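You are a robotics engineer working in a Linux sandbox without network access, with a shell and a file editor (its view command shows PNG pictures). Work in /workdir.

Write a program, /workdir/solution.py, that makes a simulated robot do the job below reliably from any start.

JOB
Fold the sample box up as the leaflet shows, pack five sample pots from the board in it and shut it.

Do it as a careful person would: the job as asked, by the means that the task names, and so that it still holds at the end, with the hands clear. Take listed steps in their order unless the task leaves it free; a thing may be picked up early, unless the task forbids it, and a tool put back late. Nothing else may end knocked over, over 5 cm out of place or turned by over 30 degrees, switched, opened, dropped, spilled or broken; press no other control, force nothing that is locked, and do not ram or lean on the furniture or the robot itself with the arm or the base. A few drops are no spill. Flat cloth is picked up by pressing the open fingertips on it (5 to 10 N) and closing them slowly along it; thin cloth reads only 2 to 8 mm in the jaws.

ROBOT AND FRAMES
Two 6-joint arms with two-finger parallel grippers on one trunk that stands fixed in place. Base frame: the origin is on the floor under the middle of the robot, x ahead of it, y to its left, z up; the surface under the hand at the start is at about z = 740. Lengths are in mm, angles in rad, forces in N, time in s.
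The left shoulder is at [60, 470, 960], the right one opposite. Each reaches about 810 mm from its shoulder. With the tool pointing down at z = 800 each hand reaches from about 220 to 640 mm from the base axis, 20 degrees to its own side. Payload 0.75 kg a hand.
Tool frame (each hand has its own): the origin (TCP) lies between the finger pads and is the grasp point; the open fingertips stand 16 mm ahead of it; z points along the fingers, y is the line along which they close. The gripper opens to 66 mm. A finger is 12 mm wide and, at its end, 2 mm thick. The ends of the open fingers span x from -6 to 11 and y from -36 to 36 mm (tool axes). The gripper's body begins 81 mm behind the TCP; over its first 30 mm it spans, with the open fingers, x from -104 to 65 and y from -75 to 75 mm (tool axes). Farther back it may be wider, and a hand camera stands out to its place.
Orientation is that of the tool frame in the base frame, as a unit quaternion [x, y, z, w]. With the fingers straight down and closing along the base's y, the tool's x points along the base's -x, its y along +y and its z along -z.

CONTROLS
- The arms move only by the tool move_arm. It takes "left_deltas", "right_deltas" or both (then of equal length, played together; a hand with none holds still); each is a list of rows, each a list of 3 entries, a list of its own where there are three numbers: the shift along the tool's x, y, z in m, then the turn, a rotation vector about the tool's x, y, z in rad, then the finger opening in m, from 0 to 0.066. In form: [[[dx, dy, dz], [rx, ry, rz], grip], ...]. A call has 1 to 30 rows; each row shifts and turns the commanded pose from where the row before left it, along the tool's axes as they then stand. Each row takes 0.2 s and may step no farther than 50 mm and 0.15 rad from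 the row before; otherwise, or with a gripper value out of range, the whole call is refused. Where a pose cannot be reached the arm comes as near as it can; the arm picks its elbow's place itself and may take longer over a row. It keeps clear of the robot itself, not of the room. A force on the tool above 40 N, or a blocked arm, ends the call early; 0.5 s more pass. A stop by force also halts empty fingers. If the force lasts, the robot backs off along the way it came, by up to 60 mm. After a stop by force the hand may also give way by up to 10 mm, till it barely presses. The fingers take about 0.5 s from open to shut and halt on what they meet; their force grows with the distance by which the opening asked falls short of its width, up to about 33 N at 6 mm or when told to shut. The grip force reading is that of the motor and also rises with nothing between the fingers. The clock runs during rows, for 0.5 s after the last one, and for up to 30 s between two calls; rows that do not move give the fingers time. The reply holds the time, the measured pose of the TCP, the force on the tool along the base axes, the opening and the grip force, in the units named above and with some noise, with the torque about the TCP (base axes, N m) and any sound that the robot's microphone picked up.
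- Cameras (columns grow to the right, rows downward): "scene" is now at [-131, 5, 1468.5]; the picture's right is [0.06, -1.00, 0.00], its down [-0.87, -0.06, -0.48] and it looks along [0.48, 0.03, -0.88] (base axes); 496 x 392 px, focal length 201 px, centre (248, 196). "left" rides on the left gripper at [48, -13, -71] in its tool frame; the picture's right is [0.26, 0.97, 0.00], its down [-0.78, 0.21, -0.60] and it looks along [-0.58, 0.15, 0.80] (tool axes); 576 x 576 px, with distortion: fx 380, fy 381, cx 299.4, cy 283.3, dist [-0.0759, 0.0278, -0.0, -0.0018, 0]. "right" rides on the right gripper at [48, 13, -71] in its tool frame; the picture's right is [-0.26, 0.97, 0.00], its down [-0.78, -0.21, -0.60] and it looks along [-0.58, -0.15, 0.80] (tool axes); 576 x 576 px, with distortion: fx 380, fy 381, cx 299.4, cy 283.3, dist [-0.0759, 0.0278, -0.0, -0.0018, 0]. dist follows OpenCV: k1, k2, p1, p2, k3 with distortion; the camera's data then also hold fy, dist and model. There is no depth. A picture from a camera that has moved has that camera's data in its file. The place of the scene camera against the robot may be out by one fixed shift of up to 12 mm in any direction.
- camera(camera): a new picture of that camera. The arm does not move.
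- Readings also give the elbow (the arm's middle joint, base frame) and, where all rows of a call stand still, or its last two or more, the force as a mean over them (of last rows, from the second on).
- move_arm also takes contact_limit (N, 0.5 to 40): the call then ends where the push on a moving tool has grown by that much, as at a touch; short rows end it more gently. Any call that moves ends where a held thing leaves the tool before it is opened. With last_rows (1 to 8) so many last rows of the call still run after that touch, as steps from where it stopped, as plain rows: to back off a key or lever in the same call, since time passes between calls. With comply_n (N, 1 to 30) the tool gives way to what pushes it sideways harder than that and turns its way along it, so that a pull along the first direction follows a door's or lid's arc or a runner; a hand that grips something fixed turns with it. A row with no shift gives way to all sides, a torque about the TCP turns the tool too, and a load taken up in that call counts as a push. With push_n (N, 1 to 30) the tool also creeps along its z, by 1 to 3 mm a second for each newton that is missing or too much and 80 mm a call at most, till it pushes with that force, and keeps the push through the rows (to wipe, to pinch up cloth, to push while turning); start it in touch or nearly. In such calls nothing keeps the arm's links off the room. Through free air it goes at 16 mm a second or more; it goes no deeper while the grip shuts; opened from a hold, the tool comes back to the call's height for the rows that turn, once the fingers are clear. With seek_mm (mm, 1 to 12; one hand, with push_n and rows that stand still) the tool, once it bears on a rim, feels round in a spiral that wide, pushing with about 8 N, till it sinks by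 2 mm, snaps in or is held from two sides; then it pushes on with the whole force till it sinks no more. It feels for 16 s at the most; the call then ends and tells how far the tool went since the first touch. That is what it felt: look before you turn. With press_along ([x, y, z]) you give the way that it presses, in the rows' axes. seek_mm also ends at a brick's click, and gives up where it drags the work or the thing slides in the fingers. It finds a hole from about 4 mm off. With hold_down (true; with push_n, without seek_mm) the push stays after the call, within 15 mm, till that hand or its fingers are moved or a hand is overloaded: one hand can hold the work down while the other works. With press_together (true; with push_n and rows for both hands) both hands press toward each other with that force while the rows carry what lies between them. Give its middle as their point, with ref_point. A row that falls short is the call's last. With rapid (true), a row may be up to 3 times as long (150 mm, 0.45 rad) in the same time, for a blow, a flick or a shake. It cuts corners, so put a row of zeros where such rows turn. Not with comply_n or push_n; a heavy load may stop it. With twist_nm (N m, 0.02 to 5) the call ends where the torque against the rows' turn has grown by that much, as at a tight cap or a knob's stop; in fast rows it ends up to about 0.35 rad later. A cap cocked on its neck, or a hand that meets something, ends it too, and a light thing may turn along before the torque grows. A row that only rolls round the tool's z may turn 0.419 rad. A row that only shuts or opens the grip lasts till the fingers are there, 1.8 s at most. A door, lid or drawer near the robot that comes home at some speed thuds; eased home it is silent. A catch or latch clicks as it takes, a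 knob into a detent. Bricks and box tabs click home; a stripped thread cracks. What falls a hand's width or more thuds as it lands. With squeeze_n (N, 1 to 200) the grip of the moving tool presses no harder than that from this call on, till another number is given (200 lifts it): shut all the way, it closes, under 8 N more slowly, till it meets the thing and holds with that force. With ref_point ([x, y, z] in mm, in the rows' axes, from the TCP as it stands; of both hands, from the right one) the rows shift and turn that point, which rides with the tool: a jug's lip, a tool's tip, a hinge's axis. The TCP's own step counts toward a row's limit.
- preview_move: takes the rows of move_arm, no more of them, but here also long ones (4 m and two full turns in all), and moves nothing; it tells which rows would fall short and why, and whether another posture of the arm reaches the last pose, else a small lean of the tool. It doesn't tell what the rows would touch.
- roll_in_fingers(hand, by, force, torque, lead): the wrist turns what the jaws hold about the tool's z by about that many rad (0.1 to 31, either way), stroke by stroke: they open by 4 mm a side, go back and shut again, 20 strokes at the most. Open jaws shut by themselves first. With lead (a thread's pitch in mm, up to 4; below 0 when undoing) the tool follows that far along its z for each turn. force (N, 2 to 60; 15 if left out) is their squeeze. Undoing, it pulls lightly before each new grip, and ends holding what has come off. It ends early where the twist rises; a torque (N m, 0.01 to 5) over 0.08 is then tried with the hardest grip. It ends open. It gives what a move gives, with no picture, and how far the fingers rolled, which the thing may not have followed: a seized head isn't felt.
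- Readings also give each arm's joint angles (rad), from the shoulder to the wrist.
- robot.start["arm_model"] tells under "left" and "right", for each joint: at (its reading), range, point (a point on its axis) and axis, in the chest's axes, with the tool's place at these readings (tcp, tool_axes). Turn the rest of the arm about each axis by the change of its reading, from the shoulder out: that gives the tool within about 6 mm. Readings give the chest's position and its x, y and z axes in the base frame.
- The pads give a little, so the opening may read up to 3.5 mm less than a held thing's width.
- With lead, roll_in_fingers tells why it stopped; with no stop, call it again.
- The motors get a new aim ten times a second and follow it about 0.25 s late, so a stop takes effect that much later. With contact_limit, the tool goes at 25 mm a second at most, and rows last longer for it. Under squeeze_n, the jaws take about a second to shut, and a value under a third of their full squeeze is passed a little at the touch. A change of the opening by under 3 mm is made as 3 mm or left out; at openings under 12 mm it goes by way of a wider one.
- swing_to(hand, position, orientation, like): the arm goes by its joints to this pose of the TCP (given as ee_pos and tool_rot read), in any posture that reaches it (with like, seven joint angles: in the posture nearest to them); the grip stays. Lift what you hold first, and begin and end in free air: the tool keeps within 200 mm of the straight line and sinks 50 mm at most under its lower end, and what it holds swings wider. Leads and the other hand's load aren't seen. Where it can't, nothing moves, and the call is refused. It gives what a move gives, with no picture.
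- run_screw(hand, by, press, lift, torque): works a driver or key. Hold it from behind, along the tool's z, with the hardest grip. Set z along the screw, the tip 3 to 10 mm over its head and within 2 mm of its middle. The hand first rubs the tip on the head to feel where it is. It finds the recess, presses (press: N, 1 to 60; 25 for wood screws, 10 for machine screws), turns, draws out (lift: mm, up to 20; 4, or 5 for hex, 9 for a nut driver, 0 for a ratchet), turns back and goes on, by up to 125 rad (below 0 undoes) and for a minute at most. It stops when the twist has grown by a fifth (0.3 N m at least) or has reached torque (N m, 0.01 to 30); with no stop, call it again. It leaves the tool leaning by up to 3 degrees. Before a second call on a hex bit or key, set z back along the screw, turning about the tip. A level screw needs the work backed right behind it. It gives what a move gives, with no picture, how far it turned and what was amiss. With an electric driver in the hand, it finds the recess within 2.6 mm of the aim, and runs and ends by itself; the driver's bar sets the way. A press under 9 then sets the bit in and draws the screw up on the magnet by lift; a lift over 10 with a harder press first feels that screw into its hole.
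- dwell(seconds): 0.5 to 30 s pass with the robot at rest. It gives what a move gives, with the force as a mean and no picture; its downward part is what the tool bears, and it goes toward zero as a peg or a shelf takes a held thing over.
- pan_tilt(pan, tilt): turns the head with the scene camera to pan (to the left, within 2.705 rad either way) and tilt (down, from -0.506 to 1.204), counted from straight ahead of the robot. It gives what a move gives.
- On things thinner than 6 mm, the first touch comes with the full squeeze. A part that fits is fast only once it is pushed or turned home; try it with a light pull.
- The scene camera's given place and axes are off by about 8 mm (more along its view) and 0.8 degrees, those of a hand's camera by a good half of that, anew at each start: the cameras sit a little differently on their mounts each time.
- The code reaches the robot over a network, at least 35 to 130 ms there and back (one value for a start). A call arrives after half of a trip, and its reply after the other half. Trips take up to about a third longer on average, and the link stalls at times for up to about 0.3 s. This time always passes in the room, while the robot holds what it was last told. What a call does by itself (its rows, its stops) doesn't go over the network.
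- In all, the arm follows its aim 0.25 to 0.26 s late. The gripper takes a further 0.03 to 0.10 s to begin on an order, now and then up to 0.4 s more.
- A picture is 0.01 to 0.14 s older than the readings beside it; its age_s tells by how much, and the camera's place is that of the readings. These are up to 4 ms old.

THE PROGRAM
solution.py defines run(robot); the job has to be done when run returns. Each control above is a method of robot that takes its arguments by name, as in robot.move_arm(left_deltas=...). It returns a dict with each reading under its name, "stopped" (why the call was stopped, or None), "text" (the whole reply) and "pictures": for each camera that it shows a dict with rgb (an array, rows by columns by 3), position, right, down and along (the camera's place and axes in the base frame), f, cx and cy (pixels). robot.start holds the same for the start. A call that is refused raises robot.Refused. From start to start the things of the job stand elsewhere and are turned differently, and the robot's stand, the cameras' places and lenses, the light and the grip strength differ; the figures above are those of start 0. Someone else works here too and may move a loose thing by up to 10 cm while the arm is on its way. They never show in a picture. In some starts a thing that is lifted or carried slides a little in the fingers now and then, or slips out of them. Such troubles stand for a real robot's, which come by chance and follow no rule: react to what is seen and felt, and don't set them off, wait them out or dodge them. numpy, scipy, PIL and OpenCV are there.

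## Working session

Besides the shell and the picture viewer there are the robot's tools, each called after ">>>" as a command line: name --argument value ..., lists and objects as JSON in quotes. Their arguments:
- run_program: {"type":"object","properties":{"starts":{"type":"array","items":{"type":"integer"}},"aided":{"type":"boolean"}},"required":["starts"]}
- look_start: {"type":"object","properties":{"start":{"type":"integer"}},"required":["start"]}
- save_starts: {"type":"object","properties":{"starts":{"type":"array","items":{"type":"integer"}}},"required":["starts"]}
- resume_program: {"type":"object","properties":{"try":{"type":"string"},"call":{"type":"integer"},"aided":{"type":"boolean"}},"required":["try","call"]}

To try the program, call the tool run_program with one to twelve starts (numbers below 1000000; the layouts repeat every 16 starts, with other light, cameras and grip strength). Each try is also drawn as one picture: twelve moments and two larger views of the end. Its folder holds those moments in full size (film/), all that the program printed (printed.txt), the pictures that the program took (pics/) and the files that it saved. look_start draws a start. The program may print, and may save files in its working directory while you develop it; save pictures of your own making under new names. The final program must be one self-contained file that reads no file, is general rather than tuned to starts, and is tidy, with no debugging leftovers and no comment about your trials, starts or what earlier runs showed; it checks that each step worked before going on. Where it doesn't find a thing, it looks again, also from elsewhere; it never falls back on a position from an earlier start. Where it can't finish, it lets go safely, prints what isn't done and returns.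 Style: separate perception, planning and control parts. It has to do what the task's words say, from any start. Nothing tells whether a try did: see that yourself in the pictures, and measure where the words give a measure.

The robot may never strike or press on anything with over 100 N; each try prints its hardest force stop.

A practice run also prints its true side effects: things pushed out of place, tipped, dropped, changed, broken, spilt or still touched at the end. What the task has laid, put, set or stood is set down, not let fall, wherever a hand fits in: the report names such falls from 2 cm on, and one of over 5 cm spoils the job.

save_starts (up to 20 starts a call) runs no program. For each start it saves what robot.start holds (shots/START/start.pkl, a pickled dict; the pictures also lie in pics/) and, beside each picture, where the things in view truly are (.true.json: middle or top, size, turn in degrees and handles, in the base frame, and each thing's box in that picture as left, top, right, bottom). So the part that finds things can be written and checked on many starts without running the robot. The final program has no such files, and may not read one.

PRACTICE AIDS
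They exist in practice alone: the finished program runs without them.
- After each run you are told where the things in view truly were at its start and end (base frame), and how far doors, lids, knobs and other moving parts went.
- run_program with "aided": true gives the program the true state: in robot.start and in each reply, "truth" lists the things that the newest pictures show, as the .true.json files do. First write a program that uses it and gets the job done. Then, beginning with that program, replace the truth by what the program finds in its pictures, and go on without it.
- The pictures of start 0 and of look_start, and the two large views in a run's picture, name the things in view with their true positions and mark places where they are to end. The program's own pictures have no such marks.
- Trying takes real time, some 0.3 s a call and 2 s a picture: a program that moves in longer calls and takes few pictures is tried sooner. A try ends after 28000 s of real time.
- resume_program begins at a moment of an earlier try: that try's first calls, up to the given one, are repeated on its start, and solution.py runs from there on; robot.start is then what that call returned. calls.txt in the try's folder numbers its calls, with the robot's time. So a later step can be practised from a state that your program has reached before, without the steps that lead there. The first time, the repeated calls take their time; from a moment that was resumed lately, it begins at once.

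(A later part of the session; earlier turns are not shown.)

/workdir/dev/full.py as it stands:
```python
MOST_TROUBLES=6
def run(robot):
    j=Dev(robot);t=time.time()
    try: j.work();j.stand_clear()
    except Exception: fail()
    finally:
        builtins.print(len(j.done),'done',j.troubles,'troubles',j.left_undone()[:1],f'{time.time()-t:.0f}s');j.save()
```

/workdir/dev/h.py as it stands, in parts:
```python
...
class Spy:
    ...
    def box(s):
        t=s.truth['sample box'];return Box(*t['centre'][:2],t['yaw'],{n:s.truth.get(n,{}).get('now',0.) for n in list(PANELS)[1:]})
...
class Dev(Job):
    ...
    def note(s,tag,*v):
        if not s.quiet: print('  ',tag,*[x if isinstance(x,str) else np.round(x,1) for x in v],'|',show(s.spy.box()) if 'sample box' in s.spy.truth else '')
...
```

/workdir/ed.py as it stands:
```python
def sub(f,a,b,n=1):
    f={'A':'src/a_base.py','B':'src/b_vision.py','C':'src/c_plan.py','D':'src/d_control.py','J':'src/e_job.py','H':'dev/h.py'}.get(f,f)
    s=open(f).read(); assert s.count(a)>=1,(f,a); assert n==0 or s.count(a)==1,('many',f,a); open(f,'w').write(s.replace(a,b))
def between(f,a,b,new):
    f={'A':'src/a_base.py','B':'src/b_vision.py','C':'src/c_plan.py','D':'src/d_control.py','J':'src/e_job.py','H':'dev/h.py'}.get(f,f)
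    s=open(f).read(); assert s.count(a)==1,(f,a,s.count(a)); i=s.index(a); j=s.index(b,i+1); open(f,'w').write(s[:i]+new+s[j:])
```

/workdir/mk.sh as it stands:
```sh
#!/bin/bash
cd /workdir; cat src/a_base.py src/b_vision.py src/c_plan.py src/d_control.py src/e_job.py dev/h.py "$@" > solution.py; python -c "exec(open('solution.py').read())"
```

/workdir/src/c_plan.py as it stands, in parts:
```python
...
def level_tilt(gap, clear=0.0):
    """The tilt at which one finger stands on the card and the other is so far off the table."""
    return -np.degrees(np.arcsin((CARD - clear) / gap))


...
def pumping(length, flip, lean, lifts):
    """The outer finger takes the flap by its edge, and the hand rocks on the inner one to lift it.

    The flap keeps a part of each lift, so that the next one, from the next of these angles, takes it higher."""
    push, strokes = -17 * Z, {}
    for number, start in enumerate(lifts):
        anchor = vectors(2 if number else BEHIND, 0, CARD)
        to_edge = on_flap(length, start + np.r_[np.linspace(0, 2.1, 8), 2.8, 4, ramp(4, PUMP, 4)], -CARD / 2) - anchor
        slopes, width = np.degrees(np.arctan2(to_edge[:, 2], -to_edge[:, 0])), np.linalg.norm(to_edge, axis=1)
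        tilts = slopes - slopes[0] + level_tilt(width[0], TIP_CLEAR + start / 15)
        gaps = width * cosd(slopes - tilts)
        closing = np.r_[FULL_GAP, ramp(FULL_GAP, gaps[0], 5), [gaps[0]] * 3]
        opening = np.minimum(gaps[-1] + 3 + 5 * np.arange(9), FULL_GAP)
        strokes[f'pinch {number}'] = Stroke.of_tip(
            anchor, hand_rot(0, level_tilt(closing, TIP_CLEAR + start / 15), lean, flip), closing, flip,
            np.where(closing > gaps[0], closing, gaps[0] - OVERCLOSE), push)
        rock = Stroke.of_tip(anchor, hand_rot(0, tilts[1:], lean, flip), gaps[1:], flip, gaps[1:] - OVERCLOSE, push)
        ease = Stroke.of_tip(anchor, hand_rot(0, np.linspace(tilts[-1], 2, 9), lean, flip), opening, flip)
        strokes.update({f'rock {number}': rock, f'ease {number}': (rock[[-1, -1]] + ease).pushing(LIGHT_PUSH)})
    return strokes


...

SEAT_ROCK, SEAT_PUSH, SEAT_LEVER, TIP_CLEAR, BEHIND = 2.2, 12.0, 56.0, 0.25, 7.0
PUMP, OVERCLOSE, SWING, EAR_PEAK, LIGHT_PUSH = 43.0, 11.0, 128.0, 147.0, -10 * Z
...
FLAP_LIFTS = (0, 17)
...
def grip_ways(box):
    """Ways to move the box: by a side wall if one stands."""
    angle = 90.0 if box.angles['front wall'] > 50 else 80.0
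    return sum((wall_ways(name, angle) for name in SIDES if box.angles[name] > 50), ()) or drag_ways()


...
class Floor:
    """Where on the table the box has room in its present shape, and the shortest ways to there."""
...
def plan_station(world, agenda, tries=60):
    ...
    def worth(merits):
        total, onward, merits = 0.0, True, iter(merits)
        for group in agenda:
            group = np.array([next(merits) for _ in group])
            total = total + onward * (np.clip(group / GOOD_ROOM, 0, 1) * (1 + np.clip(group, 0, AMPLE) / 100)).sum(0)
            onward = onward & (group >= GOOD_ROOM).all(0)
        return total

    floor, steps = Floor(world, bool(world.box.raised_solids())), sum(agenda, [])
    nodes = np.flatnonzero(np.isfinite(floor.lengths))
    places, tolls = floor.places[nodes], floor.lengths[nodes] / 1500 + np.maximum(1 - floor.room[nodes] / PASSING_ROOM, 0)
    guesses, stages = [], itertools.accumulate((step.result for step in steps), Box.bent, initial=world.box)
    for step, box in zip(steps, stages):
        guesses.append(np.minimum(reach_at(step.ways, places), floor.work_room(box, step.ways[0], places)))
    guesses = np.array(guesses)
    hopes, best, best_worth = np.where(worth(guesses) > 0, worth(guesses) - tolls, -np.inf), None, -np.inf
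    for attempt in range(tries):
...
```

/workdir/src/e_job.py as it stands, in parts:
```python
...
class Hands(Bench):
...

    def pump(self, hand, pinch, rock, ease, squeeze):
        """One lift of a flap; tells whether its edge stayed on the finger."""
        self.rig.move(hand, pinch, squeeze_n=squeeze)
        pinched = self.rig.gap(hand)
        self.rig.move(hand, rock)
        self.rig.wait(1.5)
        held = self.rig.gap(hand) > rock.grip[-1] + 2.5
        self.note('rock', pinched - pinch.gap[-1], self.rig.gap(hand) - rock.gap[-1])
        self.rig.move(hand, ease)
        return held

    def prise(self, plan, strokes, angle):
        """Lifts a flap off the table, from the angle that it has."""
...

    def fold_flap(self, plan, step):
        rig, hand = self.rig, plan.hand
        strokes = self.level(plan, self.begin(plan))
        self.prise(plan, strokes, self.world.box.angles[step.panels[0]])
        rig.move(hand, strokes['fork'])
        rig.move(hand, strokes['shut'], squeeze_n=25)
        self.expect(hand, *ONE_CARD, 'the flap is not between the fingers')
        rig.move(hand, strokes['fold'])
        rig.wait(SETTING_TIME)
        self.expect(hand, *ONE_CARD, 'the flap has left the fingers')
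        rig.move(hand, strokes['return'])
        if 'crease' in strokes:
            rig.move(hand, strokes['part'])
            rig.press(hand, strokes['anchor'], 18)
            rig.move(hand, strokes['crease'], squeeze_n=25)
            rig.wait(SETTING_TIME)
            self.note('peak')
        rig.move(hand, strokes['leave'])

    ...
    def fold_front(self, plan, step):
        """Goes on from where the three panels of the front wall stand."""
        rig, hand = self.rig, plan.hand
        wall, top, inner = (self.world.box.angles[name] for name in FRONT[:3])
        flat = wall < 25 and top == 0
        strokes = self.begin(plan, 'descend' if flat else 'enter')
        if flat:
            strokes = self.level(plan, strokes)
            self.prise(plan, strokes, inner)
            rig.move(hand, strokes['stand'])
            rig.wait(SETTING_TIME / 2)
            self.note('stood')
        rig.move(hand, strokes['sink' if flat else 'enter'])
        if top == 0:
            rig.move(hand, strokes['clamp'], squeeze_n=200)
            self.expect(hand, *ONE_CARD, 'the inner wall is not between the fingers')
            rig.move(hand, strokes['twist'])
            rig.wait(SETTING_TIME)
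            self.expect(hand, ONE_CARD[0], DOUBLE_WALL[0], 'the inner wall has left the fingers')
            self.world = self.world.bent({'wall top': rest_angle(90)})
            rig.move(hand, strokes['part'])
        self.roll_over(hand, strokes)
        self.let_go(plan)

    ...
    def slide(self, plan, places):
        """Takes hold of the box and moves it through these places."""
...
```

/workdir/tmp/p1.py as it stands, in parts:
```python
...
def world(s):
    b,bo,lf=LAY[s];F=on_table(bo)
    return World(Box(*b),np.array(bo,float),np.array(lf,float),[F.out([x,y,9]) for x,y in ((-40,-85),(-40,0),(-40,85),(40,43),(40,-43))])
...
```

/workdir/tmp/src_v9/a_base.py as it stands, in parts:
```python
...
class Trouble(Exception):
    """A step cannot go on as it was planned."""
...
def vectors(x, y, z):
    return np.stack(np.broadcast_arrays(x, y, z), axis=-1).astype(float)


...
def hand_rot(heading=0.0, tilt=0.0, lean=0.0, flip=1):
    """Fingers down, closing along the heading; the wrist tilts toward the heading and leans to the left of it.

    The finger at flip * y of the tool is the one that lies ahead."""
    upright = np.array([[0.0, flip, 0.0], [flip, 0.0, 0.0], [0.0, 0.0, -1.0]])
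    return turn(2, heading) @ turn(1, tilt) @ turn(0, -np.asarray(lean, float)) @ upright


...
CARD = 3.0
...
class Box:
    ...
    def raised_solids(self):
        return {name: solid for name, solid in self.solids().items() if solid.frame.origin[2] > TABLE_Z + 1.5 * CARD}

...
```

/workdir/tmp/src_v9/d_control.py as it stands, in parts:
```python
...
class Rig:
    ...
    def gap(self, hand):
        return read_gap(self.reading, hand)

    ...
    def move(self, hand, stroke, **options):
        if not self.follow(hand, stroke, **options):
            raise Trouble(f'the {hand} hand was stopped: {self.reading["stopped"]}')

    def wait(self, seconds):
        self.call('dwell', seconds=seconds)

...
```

>>> run_program --starts '[6,12,4,3]' --aided true

```text
start 6: the program ran to its end; ended at 309 s after 143 calls; force stops 1, the hardest at 40 N; side effects: none; picture: runs/101_start6/film.png
truly, at the start (base frame, mm): sample box middle [370.0, 232.0, 741.0], turned -65.0 degrees; sample pot middle [491.0, -49.0, 761.0], turned -165.0 degrees; sample box inside top [371.0, 233.0, 743.0], turned -65.0 degrees; sample pot middle [404.0, -22.0, 761.0], turned 178.0 degrees; sample pot middle [506.0, -132.0, 761.0], turned -131.0 degrees; sample pot middle [420.0, -105.0, 761.0], turned -148.0 degrees; sample pot middle [475.0, 35.0, 761.0], turned 161.0 degrees; sample box right front ear middle [333.0, 76.0, 741.0], turned to -0.0 degrees (shut 90.0, open 0.0); sample box front wall middle [280.0, 190.0, 741.0], turned to -0.0 degrees (shut 90.0, open 0.0); sample box wall top middle [255.0, 178.0, 741.0], turned to -0.0 degrees (shut 90.0, open 0.0); sample box inner wall middle [230.0, 167.0, 741.0], turned to -0.0 degrees (shut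 90.0, open 0.0); sample box right side middle [424.0, 118.0, 741.0], turned to 0.0 degrees (shut 90.0, open 0.0); sample box left front ear middle [225.0, 304.0, 741.0], turned to -0.0 degrees (shut 90.0, open 0.0); sample box right back ear middle [512.0, 161.0, 741.0], turned to 0.0 degrees (shut 90.0, open 0.0); sample box back wall middle [459.0, 275.0, 741.0], turned to -0.0 degrees (shut 90.0, open 0.0); sample box left side middle [316.0, 346.0, 741.0], turned to 0.0 degrees (shut 90.0, open 0.0)
truly, at the end (base frame, mm): sample box middle [430.0, 269.0, 742.0], turned -74.0 degrees; sample pot middle [491.0, -49.0, 761.0], turned -165.0 degrees; sample box inside top [432.0, 270.0, 743.0], turned -74.0 degrees; sample pot middle [404.0, -22.0, 761.0], turned 178.0 degrees; sample pot middle [506.0, -132.0, 761.0], turned -131.0 degrees; sample pot middle [420.0, -105.0, 761.0], turned -148.0 degrees; sample pot middle [475.0, 35.0, 761.0], turned 161.0 degrees; sample box front wall middle [335.0, 241.0, 742.0], turned to 0.0 degrees (shut 90.0, open 0.0); sample box wall top middle [309.0, 233.0, 742.0], turned to -0.0 degrees (shut 90.0, open 0.0); sample box inner wall middle [282.0, 225.0, 742.0], turned to 0.0 degrees (shut 90.0, open 0.0); sample box right front ear middle [370.0, 120.0, 742.0], turned to 0.0 degrees (shut 90.0, open 0.0); sample box right side middle [466.0, 148.0, 742.0], turned to 0.0 degrees (shut 90.0, open 0.0); sample box back wall middle [525.0, 297.0, 742.0], turned to -0.0 degrees (shut 90.0, open 0.0); sample box left front ear middle [299.0, 362.0, 742.0], turned to 0.0 degrees (shut 90.0, open 0.0); sample box left side middle [394.0, 390.0, 742.0], turned to 0.0 degrees (shut 90.0, open 0.0); sample box right back ear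 middle [560.0, 176.0, 742.0], turned to 0.0 degrees (shut 90.0, open 0.0)
truly, parts that move: sample box right front ear turns from 90 (shut) to 0 (open) degrees: -0 at the start, -0 to -0 on the way, 0 at the end; sample box front wall turns from 90 (shut) to 0 (open) degrees: -0 at the start, -0 to -0 on the way, 0 at the end; sample box wall top turns from 90 (shut) to 0 (open) degrees: -0 at the start, -0 to -0 on the way, -0 at the end; sample box inner wall turns from 90 (shut) to 0 (open) degrees: -0 at the start, -0 to -0 on the way, 0 at the end; sample box right side turns from 90 (shut) to 0 (open) degrees: 0 at the start, 0 to 0 on the way, 0 at the end; sample box left front ear turns from 90 (shut) to 0 (open) degrees: -0 at the start, -0 to 0.1 on the way, 0 at the end; sample box right back ear turns from 90 (shut) to 0 (open) degrees: 0 at the start, 0 to 0.1 on the way, 0 at the end; sample box back wall turns from 90 (shut) to 0 (open) degrees: -0 at the start, -0.1 to -0 on the way, -0 at the end

start 12: the program ran to its end; ended at 341 s after 155 calls; force stops 0; side effects: none; picture: runs/101_start12/film.png
truly, at the start (base frame, mm): sample box middle [336.0, 204.0, 741.0], turned -102.0 degrees; sample pot middle [415.0, -126.0, 761.0], turned 168.0 degrees; sample box inside top [337.0, 203.0, 743.0], turned -102.0 degrees; sample pot middle [552.0, -64.0, 761.0], turned 117.0 degrees; sample pot middle [462.0, -55.0, 761.0], turned 134.0 degrees; sample pot middle [458.0, -205.0, 761.0], turned -175.0 degrees; sample pot middle [505.0, -134.0, 761.0], turned 151.0 degrees; sample box right side middle [310.0, 80.0, 741.0], turned to 0.0 degrees (shut 90.0, open 0.0); sample box right back ear middle [407.0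, 61.0, 741.0], turned to 0.0 degrees (shut 90.0, open 0.0); sample box back wall middle [432.0, 184.0, 741.0], turned to -0.0 degrees (shut 90.0, open 0.0); sample box right front ear middle [213.0, 100.0, 741.0], turned to -0.0 degrees (shut 90.0, open 0.0); sample box front wall middle [239.0, 223.0, 741.0], turned to -0.0 degrees (shut 90.0, open 0.0); sample box wall top middle [211.0, 229.0, 741.0], turned to -0.0 degrees (shut 90.0, open 0.0); sample box inner wall middle [185.0, 234.0, 741.0], turned to -0.0 degrees (shut 90.0, open 0.0); board middle [472.0, -112.0, 744.0], turned 147.0 degrees; sample box right lid wing middle [504.0, 51.0, 741.0], turned to 0.0 degrees (shut 90.0, open 0.0)
truly, at the end (base frame, mm): sample box middle [363.0, 151.0, 742.0], turned -102.0 degrees; sample pot middle [412.0, -147.0, 761.0], turned 166.0 degrees; sample box inside top [365.0, 151.0, 743.0], turned -102.0 degrees; sample pot middle [550.0, -88.0, 761.0], turned 115.0 degrees; sample pot middle [460.0, -77.0, 761.0], turned 132.0 degrees; sample pot middle [453.0, -228.0, 761.0], turned -177.0 degrees; sample pot middle [502.0, -158.0, 761.0], turned 149.0 degrees; sample box right front ear middle [240.0, 48.0, 742.0], turned to 0.0 degrees (shut 90.0, open 0.0); sample box right side middle [337.0, 28.0, 742.0], turned to -0.0 degrees (shut 90.0, open 0.0); sample box front wall middle [266.0, 171.0, 742.0], turned to 0.0 degrees (shut 90.0, open 0.0); sample box wall top middle [239.0, 177.0, 742.0], turned to -0.0 degrees (shut 90.0, open 0.0); sample box inner wall middle [212.0, 182.0, 742.0], turned to 0.0 degrees (shut 90.0, open 0.0); sample box right back ear middle [434.0, 8.0, 742.0], turned to 0.0 degrees (shut 90.0, open 0.0); sample box back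 wall middle [460.0, 131.0, 742.0], turned to -0.0 degrees (shut 90.0, open 0.0); sample box left front ear middle [290.0, 295.0, 742.0], turned to 0.0 degrees (shut 90.0, open 0.0); sample box left side middle [388.0, 275.0, 742.0], turned to 0.1 degrees (shut 90.0, open 0.0)
truly, parts that move: sample box right side turns from 90 (shut) to 0 (open) degrees: 0 at the start, 0 to 0 on the way, -0 at the end; sample box right back ear turns from 90 (shut) to 0 (open) degrees: 0 at the start, 0 to 0.2 on the way, 0 at the end; sample box back wall turns from 90 (shut) to 0 (open) degrees: -0 at the start, -0.1 to -0 on the way, -0 at the end; sample box right front ear turns from 90 (shut) to 0 (open) degrees: -0 at the start, -0 to -0 on the way, 0 at the end; sample box front wall turns from 90 (shut) to 0 (open) degrees: -0 at the start, -0 to 0.1 on the way, 0 at the end; sample box wall top turns from 90 (shut) to 0 (open) degrees: -0 at the start, -0 to -0 on the way, -0 at the end; sample box inner wall turns from 90 (shut) to 0 (open) degrees: -0 at the start, -0 to -0 on the way, 0 at the end; sample box right lid wing turns from 90 (shut) to 0 (open) degrees: 0 at the start, 0 to 0 on the way, 0 at the end

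start 4: the program ran to its end; ended at 371 s after 167 calls; force stops 0; side effects: none; picture: runs/101_start4/film.png
truly, at the start (base frame, mm): sample box middle [350.0, 170.0, 741.0], turned -4.0 degrees; sample pot middle [398.0, -191.0, 761.0], turned 113.0 degrees; sample box inside top [350.0, 171.0, 743.0], turned -4.0 degrees; sample pot middle [347.0, -258.0, 761.0], turned 147.0 degrees; sample pot middle [295.0, -326.0, 761.0], turned -179.0 degrees; sample pot middle [257.0, -244.0, 761.0], turned 164.0 degrees; sample pot middle [309.0, -176.0, 761.0], turned 130.0 degrees; sample box inner wall middle [339.0, 16.0, 741.0], turned to -0.0 degrees (shut 90.0, open 0.0); sample box wall top middle [341.0, 43.0, 741.0], turned to -0.0 degrees (shut 90.0, open 0.0); sample box front wall middle [343.0, 71.0, 741.0], turned to -0.0 degrees (shut 90.0, open 0.0); sample box right front ear middle [468.0, 61.0, 741.0], turned to -0.0 degrees (shut 90.0, open 0.0); sample box left front ear middle [217.0, 80.0, 741.0], turned to -0.0 degrees (shut 90.0, open 0.0); sample box right side middle [476.0, 160.0, 741.0], turned to 0.0 degrees (shut 90.0, open 0.0); board middle [315.0, -234.0, 744.0], turned 143.0 degrees; sample box left side middle [224.0, 179.0, 741.0], turned to 0.0 degrees (shut 90.0, open 0.0); sample box back wall middle [358.0, 268.0, 741.0], turned to -0.0 degrees (shut 90.0, open 0.0)
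truly, at the end (base frame, mm): sample box middle [290.0, 119.0, 742.0], turned 1.0 degrees; sample pot middle [398.0, -191.0, 761.0], turned 113.0 degrees; sample box inside top [290.0, 121.0, 743.0], turned 1.0 degrees; sample pot middle [347.0, -258.0, 761.0], turned 147.0 degrees; sample pot middle [295.0, -326.0, 761.0], turned -179.0 degrees; sample pot middle [257.0, -244.0, 761.0], turned 164.0 degrees; sample pot middle [309.0, -176.0, 761.0], turned 130.0 degrees; sample box back wall middle [288.0, 218.0, 742.0], turned to -0.0 degrees (shut 90.0, open 0.0); sample box right back ear middle [414.0, 220.0, 742.0], turned to 0.0 degrees (shut 90.0, open 0.0); sample box lid middle [286.0, 311.0, 741.0], turned to 0.0 degrees (shut 90.0, open 0.0); sample box right lid wing middle [401.0, 317.0, 742.0], turned to 0.3 degrees (shut 90.0, open 0.0); sample box right side middle [416.0, 122.0, 742.0], turned to 0.0 degrees (shut 90.0, open 0.0); sample box left back ear middle [162.0, 214.0, 742.0], turned to 0.0 degrees (shut 90.0, open 0.0); sample box left lid wing middle [170.0, 312.0, 742.0], turned to 0.1 degrees (shut 90.0, open 0.0); sample box lid flap middle [284.0, 400.0, 742.0], turned to 0.6 degrees (shut 90.0, open 0.0); sample box left side middle [164.0, 116.0, 742.0], turned to 0.0 degrees (shut 90.0, open 0.0)
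truly, parts that move: sample box inner wall turns from 90 (shut) to 0 (open) degrees: -0 at the start, -0 to -0 on the way, -0 at the end; sample box wall top turns from 90 (shut) to 0 (open) degrees: -0 at the start, -0 to -0 on the way, -0 at the end; sample box front wall turns from 90 (shut) to 0 (open) degrees: -0 at the start, -0 to -0 on the way, 0 at the end; sample box right front ear turns from 90 (shut) to 0 (open) degrees: -0 at the start, -0 to -0 on the way, 0 at the end; sample box left front ear turns from 90 (shut) to 0 (open) degrees: -0 at the start, -0 to -0 on the way, 0 at the end; sample box right side turns from 90 (shut) to 0 (open) degrees: 0 at the start, 0 to 0 on the way, 0 at the end; sample box left side turns from 90 (shut) to 0 (open) degrees: 0 at the start, 0 to 0 on the way, 0 at the end; sample box back wall turns from 90 (shut) to 0 (open) degrees: -0 at the start, -0.1 to -0 on the way, -0 at the end

start 3: the program ran to its end; ended at 310 s after 140 calls; force stops 1, the hardest at 40 N; side effects: none; picture: runs/101_start3/film.png
truly, at the start (base frame, mm): sample box middle [341.0, 211.0, 741.0], turned -88.0 degrees; sample pot middle [330.0, -129.0, 761.0], turned 37.0 degrees; sample box inside top [342.0, 211.0, 743.0], turned -88.0 degrees; sample pot middle [283.0, -58.0, 761.0], turned 71.0 degrees; sample pot middle [373.0, -50.0, 761.0], turned 54.0 degrees; sample pot middle [377.0, -200.0, 761.0], turned 3.0 degrees; sample pot middle [420.0, -121.0, 761.0], turned 20.0 degrees; board middle [363.0, -107.0, 744.0], turned 33.0 degrees; sample box right side middle [344.0, 85.0, 741.0], turned to 0.0 degrees (shut 90.0, open 0.0); sample box right front ear middle [244.0, 82.0, 741.0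], turned to -0.0 degrees (shut 90.0, open 0.0); sample box front wall middle [242.0, 208.0, 741.0], turned to -0.0 degrees (shut 90.0, open 0.0); sample box right back ear middle [442.0, 88.0, 741.0], turned to 0.0 degrees (shut 90.0, open 0.0); sample box back wall middle [439.0, 214.0, 741.0], turned to -0.0 degrees (shut 90.0, open 0.0); sample box left side middle [337.0, 337.0, 741.0], turned to 0.0 degrees (shut 90.0, open 0.0); sample box left front ear middle [237.0, 334.0, 741.0], turned to -0.0 degrees (shut 90.0, open 0.0); sample box right lid wing middle [539.0, 101.0, 741.0], turned to 0.0 degrees (shut 90.0, open 0.0)
truly, at the end (base frame, mm): sample box middle [345.0, 184.0, 742.0], turned -100.0 degrees; sample pot middle [328.0, -138.0, 761.0], turned 39.0 degrees; sample box inside top [347.0, 183.0, 743.0], turned -100.0 degrees; sample pot middle [279.0, -68.0, 761.0], turned 73.0 degrees; sample pot middle [369.0, -57.0, 761.0], turned 56.0 degrees; sample pot middle [377.0, -207.0, 761.0], turned 5.0 degrees; sample pot middle [418.0, -126.0, 761.0], turned 22.0 degrees; sample box right side middle [323.0, 59.0, 742.0], turned to 0.0 degrees (shut 90.0, open 0.0); sample box front wall middle [248.0, 201.0, 742.0], turned to 0.0 degrees (shut 90.0, open 0.0); sample box right front ear middle [225.0, 77.0, 742.0], turned to 0.0 degrees (shut 90.0, open 0.0); sample box wall top middle [221.0, 206.0, 742.0], turned to -0.0 degrees (shut 90.0, open 0.0); sample box back wall middle [442.0, 166.0, 742.0], turned to -0.0 degrees (shut 90.0, open 0.0); sample box right back ear middle [420.0, 42.0, 742.0], turned to 0.0 degrees (shut 90.0, open 0.0); sample box inner wall middle [194.0, 211.0, 742.0], turned to -0.0 degrees (shut 90.0, open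 0.0); sample box left side middle [367.0, 308.0, 742.0], turned to 0.8 degrees (shut 90.0, open 0.0); sample box left front ear middle [269.0, 325.0, 742.0], turned to 0.0 degrees (shut 90.0, open 0.0)
truly, parts that move: sample box right side turns from 90 (shut) to 0 (open) degrees: 0 at the start, 0 to 0 on the way, 0 at the end; sample box right front ear turns from 90 (shut) to 0 (open) degrees: -0 at the start, -0 to -0 on the way, 0 at the end; sample box front wall turns from 90 (shut) to 0 (open) degrees: -0 at the start, -0 to 0.1 on the way, 0 at the end; sample box right back ear turns from 90 (shut) to 0 (open) degrees: 0 at the start, 0 to 0 on the way, 0 at the end; sample box back wall turns from 90 (shut) to 0 (open) degrees: -0 at the start, -0.1 to -0 on the way, -0 at the end; sample box left side turns from 90 (shut) to 0 (open) degrees: 0 at the start, 0 to 12.2 on the way, 0.8 at the end; sample box left front ear turns from 90 (shut) to 0 (open) degrees: -0 at the start, -0 to -0 on the way, 0 at the end; sample box right lid wing turns from 90 (shut) to 0 (open) degrees: 0 at the start, 0 to 0 on the way, 0 at the end
```

```bash
cd /workdir; for r in runs/101*; do echo $r; cut -c1-130 $r/out.txt | grep  "##\| c \|STOP" ; done
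```

```text
runs/101_start12
## left side left -1 -0.0 rest 0.2 from shoulder [108. 313.]
   c 0.1 sq  8 H 0 a0 0.0| clear  0.4 inner  5.8 outer  1.0 | gap  -2.2  -2.6 ang 12.1 F  -4 29,  -4 24 moved  0.0
   c 0.6 sq  8 H 0 a0 0.5| clear  0.9 inner  6.9 outer  1.3 | gap  -1.4  -1.9 ang 12.0 F  -3 25,  -5 26 moved  0.0
   c 0.1 sq  6 H 5 a0 0.0| clear  0.4 inner  6.0 outer  1.2 | gap  -2.2  -2.4 ang 11.6 F  -8 32,  -7 26 moved  0.0
   c 0.6 sq  6 H 5 a0 0.3| clear  0.7 inner  7.8 outer  1.3 | gap  -0.6  -1.2 ang 11.7 F  -7 25,  -8 25 moved -1.0
   c 0.1 sq  8 H 5 a0 0.4| clear  0.5 inner  6.3 outer  1.1 | gap  -1.9  -2.4 ang 11.6 F  -7 20,  -9 24 moved -0.2
   c 0.6 sq  8 H 5 a0 0.0| clear  0.7 inner  6.3 outer  0.5 | gap  -1.2  -1.6 ang 11.8 F  -5 23,  -7 24 moved  0.2
   c 0.1 sq 10 H 5 a0 0.1| clear  0.3 inner  6.7 outer  0.3 | gap  -0.6  -1.2 ang 11.7 F  -6 23,  -7 25 moved  0.0
   c 0.6 sq 10 H 5 a0 0.0| clear  0.9 inner  8.1 outer  1.3 | gap  -0.2  -0.9 ang 12.0 F  -7 32,  -6 25 moved -0.2
   c 0.1 sq  8 H 9 a0 0.0| clear  0.7 inner  5.6 outer  1.4 | gap  -2.9  -3.6 ang 10.9 F  -9 23, -10 25 moved  2.8
   c 0.6 sq  8 H 9 a0 0.0| clear  0.9 inner  6.4 outer  1.2 | gap  -1.9  -2.6 ang 11.3 F -11 28, -10 25 moved  2.6
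   c 0.1 sq 10 H 9 a0 0.3| clear  0.3 inner  7.0 outer  1.2 | gap  -1.2  -1.9 ang 11.4 F -10 26,  -9 23 moved  2.8
   c 0.6 sq 10 H 9 a0 0.3| clear  0.6 inner  7.1 outer  1.6 | gap  -1.6  -1.9 ang 11.9 F  -9 19, -10 25 moved  1.0
## left lid wing left -1 -12.0 rest 0.0 from shoulder [175. 501.]
   c 0.1 sq  8 H 0 a0 0.0| clear  0.3 inner  7.0 outer -0.2 | gap   0.1  -0.5 ang 11.5 F  -5 21,  -3 23 moved -0.1
   c 0.6 sq  8 H 0 a0 0.2| clear  0.6 inner  7.5 outer  1.4 | gap  -0.9  -1.5 ang 11.6 F  -1 18,  -3 21 moved  0.0
   c 0.1 sq  6 H 5 a0 0.0| clear  0.4 inner  8.5 outer  3.3 | gap  -1.9  -2.2 ang 10.7 F  -6 20,  -6 19 moved  0.0
   c 0.6 sq  6 H 5 a0 0.0| clear  0.8 inner  7.1 outer  2.2 | gap  -2.2  -2.7 ang 11.2 F  -8 19,  -7 22 moved -1.2
   c 0.1 sq  8 H 5 a0 0.0| clear  0.4 inner  5.5 outer  0.7 | gap  -2.2  -2.5 ang 11.4 F  -7 19,  -9 22 moved  3.2
   c 0.6 sq  8 H 5 a0 0.2| clear  0.9 inner  7.8 outer  2.2 | gap  -1.5  -1.7 ang 11.5 F  -6 21,  -6 21 moved  0.0
   c 0.1 sq 10 H 5 a0 0.0| clear  0.2 inner  7.7 outer  2.3 | gap  -1.7  -2.2 ang 11.7 F  -8 20,  -8 23 moved -1.1
   c 0.6 sq 10 H 5 a0 0.0| clear  0.9 inner  5.9 outer  2.1 | gap  -3.2  -3.7 ang 11.0 F  -5 19,  -6 22 moved  1.0
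   c 0.1 sq  8 H 9 a0 0.0| clear  0.3 inner  5.6 outer  2.5 | gap  -3.9  -4.2 ang 11.0 F -10 19,  -9 20 moved  4.2
   c 0.6 sq  8 H 9 a0 0.1| clear  0.5 inner  5.7 outer  1.2 | gap  -2.5  -2.9 ang 11.3 F  -8 18, -10 19 moved  5.2
   c 0.1 sq 10 H 9 a0 0.1| clear  0.2 inner  4.0 outer  0.7 | gap  -3.7  -3.9 ang 10.7 F -10 14,  -9 20 moved  6.4
   c 0.6 sq 10 H 9 a0 0.0| clear  0.7 inner  8.3 outer  2.4 | gap  -1.2  -1.5 ang 11.8 F  -9 18, -12 22 moved  0.8
runs/101_start3
   STOP 75 move_arm stopped in row 4 (left hand): the force on the tool passed its limit at 40 N (the readings
## left side left -1 -0.0 rest 0.8 from shoulder [168. 273.]
   c 0.6 sq  8 H 0 a0 0.5| clear  0.9 inner  4.8 outer  0.6 | gap  -2.9  -3.2 ang 12.2 F  -5 25,  -5 26 moved -1.0
   c 0.6 sq  6 H 5 a0 0.1| clear  0.8 inner  6.0 outer  0.5 | gap  -1.5  -1.8 ang 11.7 F  -7 21,  -8 24 moved -1.0
   c 0.6 sq  8 H 5 a0 0.0| clear  0.7 inner  5.9 outer  0.7 | gap  -1.8  -2.2 ang 11.6 F  -8 22,  -9 27 moved -0.0
   c 0.6 sq 10 H 5 a0 0.4| clear  0.9 inner  4.0 outer  0.1 | gap  -3.2  -3.6 ang 12.1 F  -7 16,  -9 25 moved  0.0
   c 0.1 sq  8 H 9 a0 0.0| clear  0.3 inner  0.3 outer -0.0 | gap  -6.7  -7.4 ang 10.8 F  -7 13,  -8 21 moved  5.0
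   c 0.1 sq 10 H 9 a0 0.2| clear  0.2 inner  4.0 outer  0.2 | gap  -3.2  -4.6 ang 11.4 F -10 23,  -9 23 moved  4.0
   c 0.6 sq 10 H 9 a0 0.5| clear  0.8 inner  1.5 outer  0.5 | gap  -6.0  -7.4 ang 10.9 F  -5 12,  -7 19 moved  7.9
## left lid wing left -1 -12.0 rest 0.0 from shoulder [199. 459.]
   c 0.1 sq  8 H 0 a0 0.0| clear  0.3 inner  5.1 outer -0.3 | gap  -1.6  -1.9 ang 11.5 F  -5 21,  -3 22 moved  0.1
   c 0.6 sq  8 H 0 a0 0.0| clear  0.7 inner  5.0 outer -0.5 | gap  -1.6  -1.9 ang 11.6 F  -3 21,  -4 22 moved  0.0
   c 0.1 sq  6 H 5 a0 0.0| clear  0.5 inner  4.2 outer  1.2 | gap  -4.0  -4.4 ang 10.8 F  -8 20,  -7 23 moved  0.1
   c 0.6 sq  6 H 5 a0 0.0| clear  0.8 inner  7.7 outer  1.2 | gap  -0.5  -0.9 ang 11.9 F  -7 22,  -7 21 moved  0.1
   c 0.1 sq  8 H 5 a0 0.0| clear  0.3 inner  6.7 outer  0.5 | gap  -0.9  -1.2 ang 11.4 F  -8 21,  -9 21 moved  0.0
   c 0.6 sq  8 H 5 a0 0.0| clear  0.7 inner  6.0 outer  1.2 | gap  -2.3  -2.6 ang 11.4 F  -8 22,  -8 22 moved  0.0
   c 0.1 sq 10 H 5 a0 0.0| clear  0.5 inner  4.0 outer  0.7 | gap  -3.7  -4.0 ang 11.1 F  -7 21,  -9 25 moved  0.0
   c 0.6 sq 10 H 5 a0 0.2| clear  0.9 inner  5.5 outer  1.3 | gap  -2.9  -3.3 ang 11.3 F  -9 21,  -8 21 moved  0.0
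   c 0.1 sq  8 H 9 a0 0.0| clear  0.3 inner  4.1 outer -0.4 | gap  -2.6  -2.9 ang 10.8 F  -9 19, -10 20 moved  4.4
   c 0.6 sq  8 H 9 a0 0.0| clear  0.8 inner  2.6 outer -0.5 | gap  -4.0  -4.4 ang 11.2 F  -9 20, -11 23 moved  3.4
   c 0.1 sq 10 H 9 a0 0.0| clear  0.3 inner  3.9 outer -0.5 | gap  -2.6  -2.9 ang 11.3 F -10 17, -10 21 moved  4.4
   c 0.6 sq 10 H 9 a0 0.0| clear  0.6 inner  3.8 outer -1.7 | gap  -1.6  -2.3 ang 11.6 F  -8 18, -12 23 moved  4.5
runs/101_start4
## lid flap left -1 -0.0 rest 0.6 from shoulder [ -2. 265.]
   c 0.1 sq  8 H 0 a0 0.6| clear  0.1 inner  3.1 outer -8.9 | gap   5.0  -4.3 ang 10.4 F  -7 25,  -3 18 moved -3.2
   c 0.6 sq  8 H 0 a0 0.1| clear  0.5 inner  8.4 outer  1.2 | gap   0.2  -0.3 ang 11.5 F  -1 27,   1 10 moved -1.0
   c 0.1 sq  6 H 5 a0 0.0| clear -0.0 inner  5.8 outer -12.7 | gap  11.4  -1.1 ang  9.8 F -12 27,  -3  9 moved  2.1
   c 0.6 sq  6 H 5 a0 0.0| clear  0.7 inner  5.2 outer  0.4 | gap  -2.2 -11.7 ang  0.0 F  -6 26,  -1  8 moved  1.8
   c 0.1 sq  8 H 5 a0 0.5| clear -0.2 inner  3.8 outer -15.0 | gap  11.8 -10.4 ang  0.4 F -14 28,  -2  7 moved  2.9
   c 0.6 sq  8 H 5 a0 0.0| clear  0.6 inner  5.6 outer -0.0 | gap  -1.4  -1.9 ang 11.6 F  -6 28,  -3 11 moved  0.0
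   c 0.1 sq 10 H 5 a0 0.0| clear  0.1 inner  6.3 outer -5.4 | gap   4.6  -2.1 ang 10.8 F -12 25,  -4  8 moved  0.5
   c 0.6 sq 10 H 5 a0 0.6| clear  0.9 inner  4.5 outer  0.5 | gap  -3.0  -3.5 ang 11.2 F  -6 26,  -4 22 moved -0.1
   c 0.1 sq  8 H 9 a0 0.0| clear -0.0 inner  4.2 outer -8.2 | gap   5.4 -12.2 ang  0.6 F -14 34,  -0  8 moved  5.6
   c 0.6 sq  8 H 9 a0 0.4| clear  0.8 inner  4.0 outer  0.3 | gap  -3.4 -10.1 ang  0.6 F  -9 26,  -3 16 moved  6.6
   c 0.1 sq 10 H 9 a0 0.0| clear  0.1 inner  5.3 outer -6.3 | gap   4.6  -3.2 ang 10.3 F -17 29,  -6 12 moved  3.6
   c 0.6 sq 10 H 9 a0 0.0| clear  0.7 inner  5.8 outer  0.2 | gap  -1.4 -11.0 ang  0.0 F -10 29,  -0  1 moved  8.5
## right lid wing left -1 12.0 rest 0.3 from shoulder [-382.  105.]
   c 0.1 sq  8 H 0 a0 0.1| clear  0.3 inner  6.7 outer -0.3 | gap  -0.1  -2.2 ang 10.6 F  -6  9,  -7  8 moved -1.0
   c 0.6 sq  8 H 0 a0 0.0| clear  0.5 inner  7.3 outer  1.6 | gap  -1.3 -10.5 ang  0.3 F  -2 12,   2 16 moved -1.0
   c 0.1 sq  6 H 5 a0 0.1| clear  0.1 inner  9.7 outer  2.7 | gap  -0.1  -5.3 ang  9.7 F  -8  9,  -7 12 moved  4.6
   c 0.6 sq  6 H 5 a0 0.4| clear  0.3 inner  8.5 outer  1.7 | gap  -0.3  -1.7 ang 11.5 F  -5  9,  -7 12 moved -1.0
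   c 0.1 sq  8 H 5 a0 0.0| clear  0.2 inner  7.9 outer -0.2 | gap   1.1  -1.6 ang 10.9 F  -6 11,  -8 14 moved -1.0
   c 0.6 sq  8 H 5 a0 0.1| clear  0.6 inner  7.4 outer  0.1 | gap   0.3  -0.1 ang 11.9 F  -6 11,  -6 13 moved  0.0
   c 0.1 sq 10 H 5 a0 0.2| clear  0.1 inner  7.7 outer  2.7 | gap  -2.1  -6.4 ang  9.5 F  -6  9,  -6 12 moved  5.5
   c 0.6 sq 10 H 5 a0 0.0| clear  0.4 inner  9.1 outer  1.9 | gap   0.2  -1.1 ang 11.5 F  -8 10,  -5 14 moved  0.0
   c 0.1 sq  8 H 9 a0 0.1| clear  0.1 inner  7.0 outer -1.6 | gap   1.6  -3.8 ang 10.0 F -10 11,  -7 16 moved  1.9
   c 0.6 sq  8 H 9 a0 0.1| clear  0.1 inner  9.1 outer  2.7 | gap  -0.6  -3.3 ang 10.7 F  -8 10,  -7 15 moved  1.8
   c 0.1 sq 10 H 9 a0 0.1| clear  0.2 inner  1.6 outer -0.1 | gap  -5.3  -8.0 ang  9.5 F  -8 12,  -8 13 moved  6.6
   c 0.6 sq 10 H 9 a0 0.0| clear  0.1 inner  5.7 outer  0.0 | gap  -1.4  -4.1 ang 10.6 F -10 11,  -9 13 moved  5.6
runs/101_start6
   STOP 78 move_arm stopped in row 4 (left hand): the force on the tool passed its limit at 40 N (the readings
## left side left -1 -0.0 rest 0.0 from shoulder [166. 251.]
   c 0.6 sq  6 H 5 a0 0.3| clear  0.8 inner  4.4 outer  0.3 | gap  -2.9  -3.2 ang 11.9 F  -9 19, -10 27 moved  0.0
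   c 0.1 sq 10 H 5 a0 0.1| clear  0.2 inner  6.0 outer  0.4 | gap  -1.5  -1.8 ang 11.6 F  -7 29,  -6 22 moved  0.0
   c 0.6 sq 10 H 5 a0 0.0| clear  1.0 inner  4.0 outer  0.8 | gap  -3.9  -4.3 ang 11.6 F -10 23, -10 30 moved  0.0
   c 0.1 sq  8 H 9 a0 0.4| clear  0.1 inner  2.5 outer  0.1 | gap  -4.6  -5.3 ang 10.9 F  -7 19,  -8 22 moved  5.8
   c 0.1 sq 10 H 9 a0 0.7| clear  0.2 inner -2.6 outer -0.2 | gap  -9.5 -11.6 ang  0.0 F  -2  9,  -5 18 moved 11.2
## left lid wing left -1 -12.0 rest 0.0 from shoulder [202. 463.]
   c 0.1 sq  8 H 0 a0 0.0| clear  0.4 inner  3.5 outer -0.3 | gap  -3.3  -3.7 ang 11.0 F  -5 23,  -4 23 moved  0.4
   c 0.6 sq  8 H 0 a0 0.0| clear  0.8 inner  5.7 outer  1.6 | gap  -2.9  -3.3 ang 11.2 F  -5 22,  -5 22 moved -0.9
   c 0.1 sq  6 H 5 a0 0.2| clear  0.2 inner  6.0 outer  2.7 | gap  -3.7  -4.0 ang 11.2 F  -9 23,  -7 22 moved  0.8
   c 0.6 sq  6 H 5 a0 0.0| clear  0.6 inner  6.0 outer  0.8 | gap  -1.9  -2.3 ang 10.9 F  -7 22,  -6 20 moved  0.4
   c 0.1 sq  8 H 5 a0 0.0| clear  0.2 inner  5.2 outer  0.4 | gap  -2.3  -2.6 ang 11.2 F  -8 23,  -9 23 moved  0.8
   c 0.6 sq  8 H 5 a0 0.1| clear  0.7 inner  4.5 outer -1.4 | gap  -1.2  -1.6 ang 11.6 F  -8 24,  -9 25 moved  0.8
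   c 0.1 sq 10 H 5 a0 0.1| clear  0.1 inner  6.4 outer  0.5 | gap  -1.2  -1.6 ang 11.6 F  -7 20,  -8 22 moved  0.8
   c 0.6 sq 10 H 5 a0 0.0| clear  0.9 inner  0.8 outer -1.2 | gap  -5.1  -5.4 ang 10.4 F  -7 23,  -7 22 moved  5.8
   c 0.1 sq  8 H 9 a0 0.2| clear  0.1 inner  4.6 outer -1.2 | gap  -1.2  -1.6 ang 10.9 F -10 19, -10 21 moved  4.3
   c 0.6 sq  8 H 9 a0 0.0| clear  0.6 inner  0.6 outer -0.3 | gap  -6.1  -6.5 ang 10.5 F  -9 18, -11 21 moved  6.8
   c 0.1 sq 10 H 9 a0 0.0| clear  0.1 inner  2.0 outer -0.6 | gap  -4.4  -4.7 ang 10.9 F  -7 18,  -9 20 moved  7.2
   c 0.6 sq 10 H 9 a0 0.0| clear  0.5 inner  7.3 outer  1.8 | gap  -1.6  -2.3 ang 11.3 F  -9 20,  -9 18 moved  3.1
```

```bash
cd /workdir && cp -r src tmp/src_v10 && cat > tmp/e.py <<'EOF'
from ed import *
sub('C',"push, strokes = -17 * Z, {}","push, strokes = vectors(3, 0, -15.5), {}")
sub('C',"anchor = vectors(2 if number else BEHIND, 0, CARD)","anchor = vectors(4 if number else BEHIND, 0, CARD)")
sub('C',"""            anchor, hand_rot(0, level_tilt(closing, TIP_CLEAR + start / 15), lean, flip), closing, flip,
            np.where(closing > gaps[0], closing, gaps[0] - OVERCLOSE), push)""",
"""            anchor, hand_rot(0, level_tilt(closing, TIP_CLEAR + (start + closing - gaps[0]) / 15), lean, flip), closing, flip,
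            np.where(closing > gaps[0], closing, gaps[0] - OVERCLOSE), push)""")
sub('C',"2.2, 12.0, 56.0, 0.25, 7.0","2.2, 12.0, 56.0, 0.4, 7.0")
sub('C',"Floor(world, bool(world.box.raised_solids()))","Floor(world, bool(grip_ways(world.box)[0].touching))")
between('J',"    def pump(self","    def fold_flap",'''    def prise(self, hand, strokes, angle):
        """Lifts a flap off the table, from the angle that it has. A harder squeeze would make the inner finger slide."""
        lifts = sum(name.startswith('pinch') for name in strokes)
        for number in range(np.searchsorted([*FLAP_LIFTS[1:], FLAP_LIFTS[-1] + 14], angle + 3), lifts):
            pinch, rock = strokes[f'pinch {number}'], strokes[f'rock {number}']
            self.rig.move(hand, pinch, squeeze_n=9.5)
            pinched = self.rig.gap(hand)
            self.rig.move(hand, rock)
            self.rig.wait(1.5)
            slipped = self.rig.gap(hand) < rock.grip[-1] + 2
            self.note('rock', pinched - pinch.gap[-1], self.rig.gap(hand) - rock.gap[-1])
            self.rig.move(hand, strokes[f'ease {number}'])
            if slipped:
                raise Trouble('the edge has slipped off the finger')

''')
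sub('J',"self.prise(plan, strokes, self.world","self.prise(hand, strokes, self.world")
sub('J',"self.prise(plan, strokes, inner)","self.prise(hand, strokes, inner)")
EOF
PYTHONPATH=tmp python tmp/e.py; ./mk.sh dev/full.py; sed -n '/before pots call/,$p' runs/099_start8/out.txt | cut -c1-150 | head -60; sed -n '/before lid call/,$p' runs/099_start12/out.txt | cut -c1-150
```

```text
== before pots call 579 t 1498 322,166,-15 
  carry left [414. -98. 749.] [378. 178. 743.] 9 lean 34.0
   pot [-3.9 -0.4  0. ] | 322,166,-15 
   the pot is not 40.5 | 322,166,-15 
   fit 589 l 0 0.52 [-1.1  2.6 -0.6] WT:+9 IW:-8 RLW:+9 LF:+10
   fit 589 l 40 0.52 [-1.1  2.6 -0.6] WT:+9 IW:-8 RLW:+9 LF:+10
   the pot has sl 40.5 | 322,166,-15 
   stands [2.1 1.4 0. ] | 322,166,-15 
== pot call 593 t 1527 322,166,-15 
  carry left [485. -53. 749.] [321. 169. 743.] 9 lean 34.0
   pot [-3.4 -1.9  0. ] | 322,166,-15 
   the pot is not 40.5 | 322,166,-15 
   fit 602 l 0 0.69 [-0.4  3.6 -0.2] WT:+9 IW:-8 RLW:+9 LF:+10
   the pot has sl 40.5 | 322,166,-15 
   stands [2.3 2.3 0. ] | 322,166,-15 
== pot' call 606 t 1550 322,166,-15 
  carry left [ 343. -142.  749.] [264. 157. 743.] 9 lean 34.0
   pot [-6.1  1.4  0. ] | 322,166,-15 
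   the pot is not 40.5 | 322,166,-15 
   fit 616 l 0 0.38 [0.4 2.  0.2] WT:+8 IW:-11 RLW:+9 LF:+10
   fit 616 l 40 0.30 [-2.4 -4.4  0.5] WT:+7 IW:-9 RLW:+9 LF:+10
   TROUBLE the box is not where it was | 322,166,-15 
Traceback (most recent call last):
  File "solution.py", line 2607, in carry
    Job.carry(s,plan);s.mark('pot')
    ~~~~~~~~~^^^^^^^^
  File "solution.py", line 2364, in carry
    self.confirm(hand, [pot_solid(goal + HOVER * Z, 4)])
    ~~~~~~~~~~~~^^^^^^^^^^^^^^^^^^^^^^^^^^^^^^^^^^^^^^^^
  File "solution.py", line 2139, in confirm
    raise Astray('the box is not where it was')
<run_path>.Astray: the box is not where it was

== before lid call 597 t 1525 343,147,-32 
   fit 600 r 0 0.58 [-8.   4.   0.5] WT:+17 LF:+7 LLW:+18
   fit 600 r 40 0.66 [-6.   4.8  0.6] IW:-7 LF:+7 LLW:+17
   fit 603 l 0 0.67 [-7.5  1.6  0.4] WT:+7 IW:-8 LLW:+11
   swept | 344,147,-32 IW:97 BW:90 LID:48 LBE:90
   take [0.7 5.1 0.4] | 346,144,-32 BW:83 LID:61 LF:113
   push [  2.9 -23.9  12.3] | 358,157,-27 LID:65 LF:124
   tuck [ 3.4 -0.2  4.5] | 358,157,-27 BW:85 LID:64 LF:120
   slip [ 1.   6.5 -1.2] | 350,149,-29 BW:90 LID:61 LF:111
   press [ 2.3 -4.6  3.7] | 350,149,-29 BW:88 LID:72 LF:107
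   fit 619 l 54 0.64 [-11.2  -4.1   0.5] WT:+8 IW:-7 BW:+23 LID:+42 RLW:-11 LF:+19 LS:+6
== lid call 619 t 1591 346,145,-29 BW:68 LID:41 LF:71 LBE:86Traceback (most recent call last):
  File "/workdir/tmp/e.py", line 1, in <module>
    from ed import *
ModuleNotFoundError: No module named 'ed'
```

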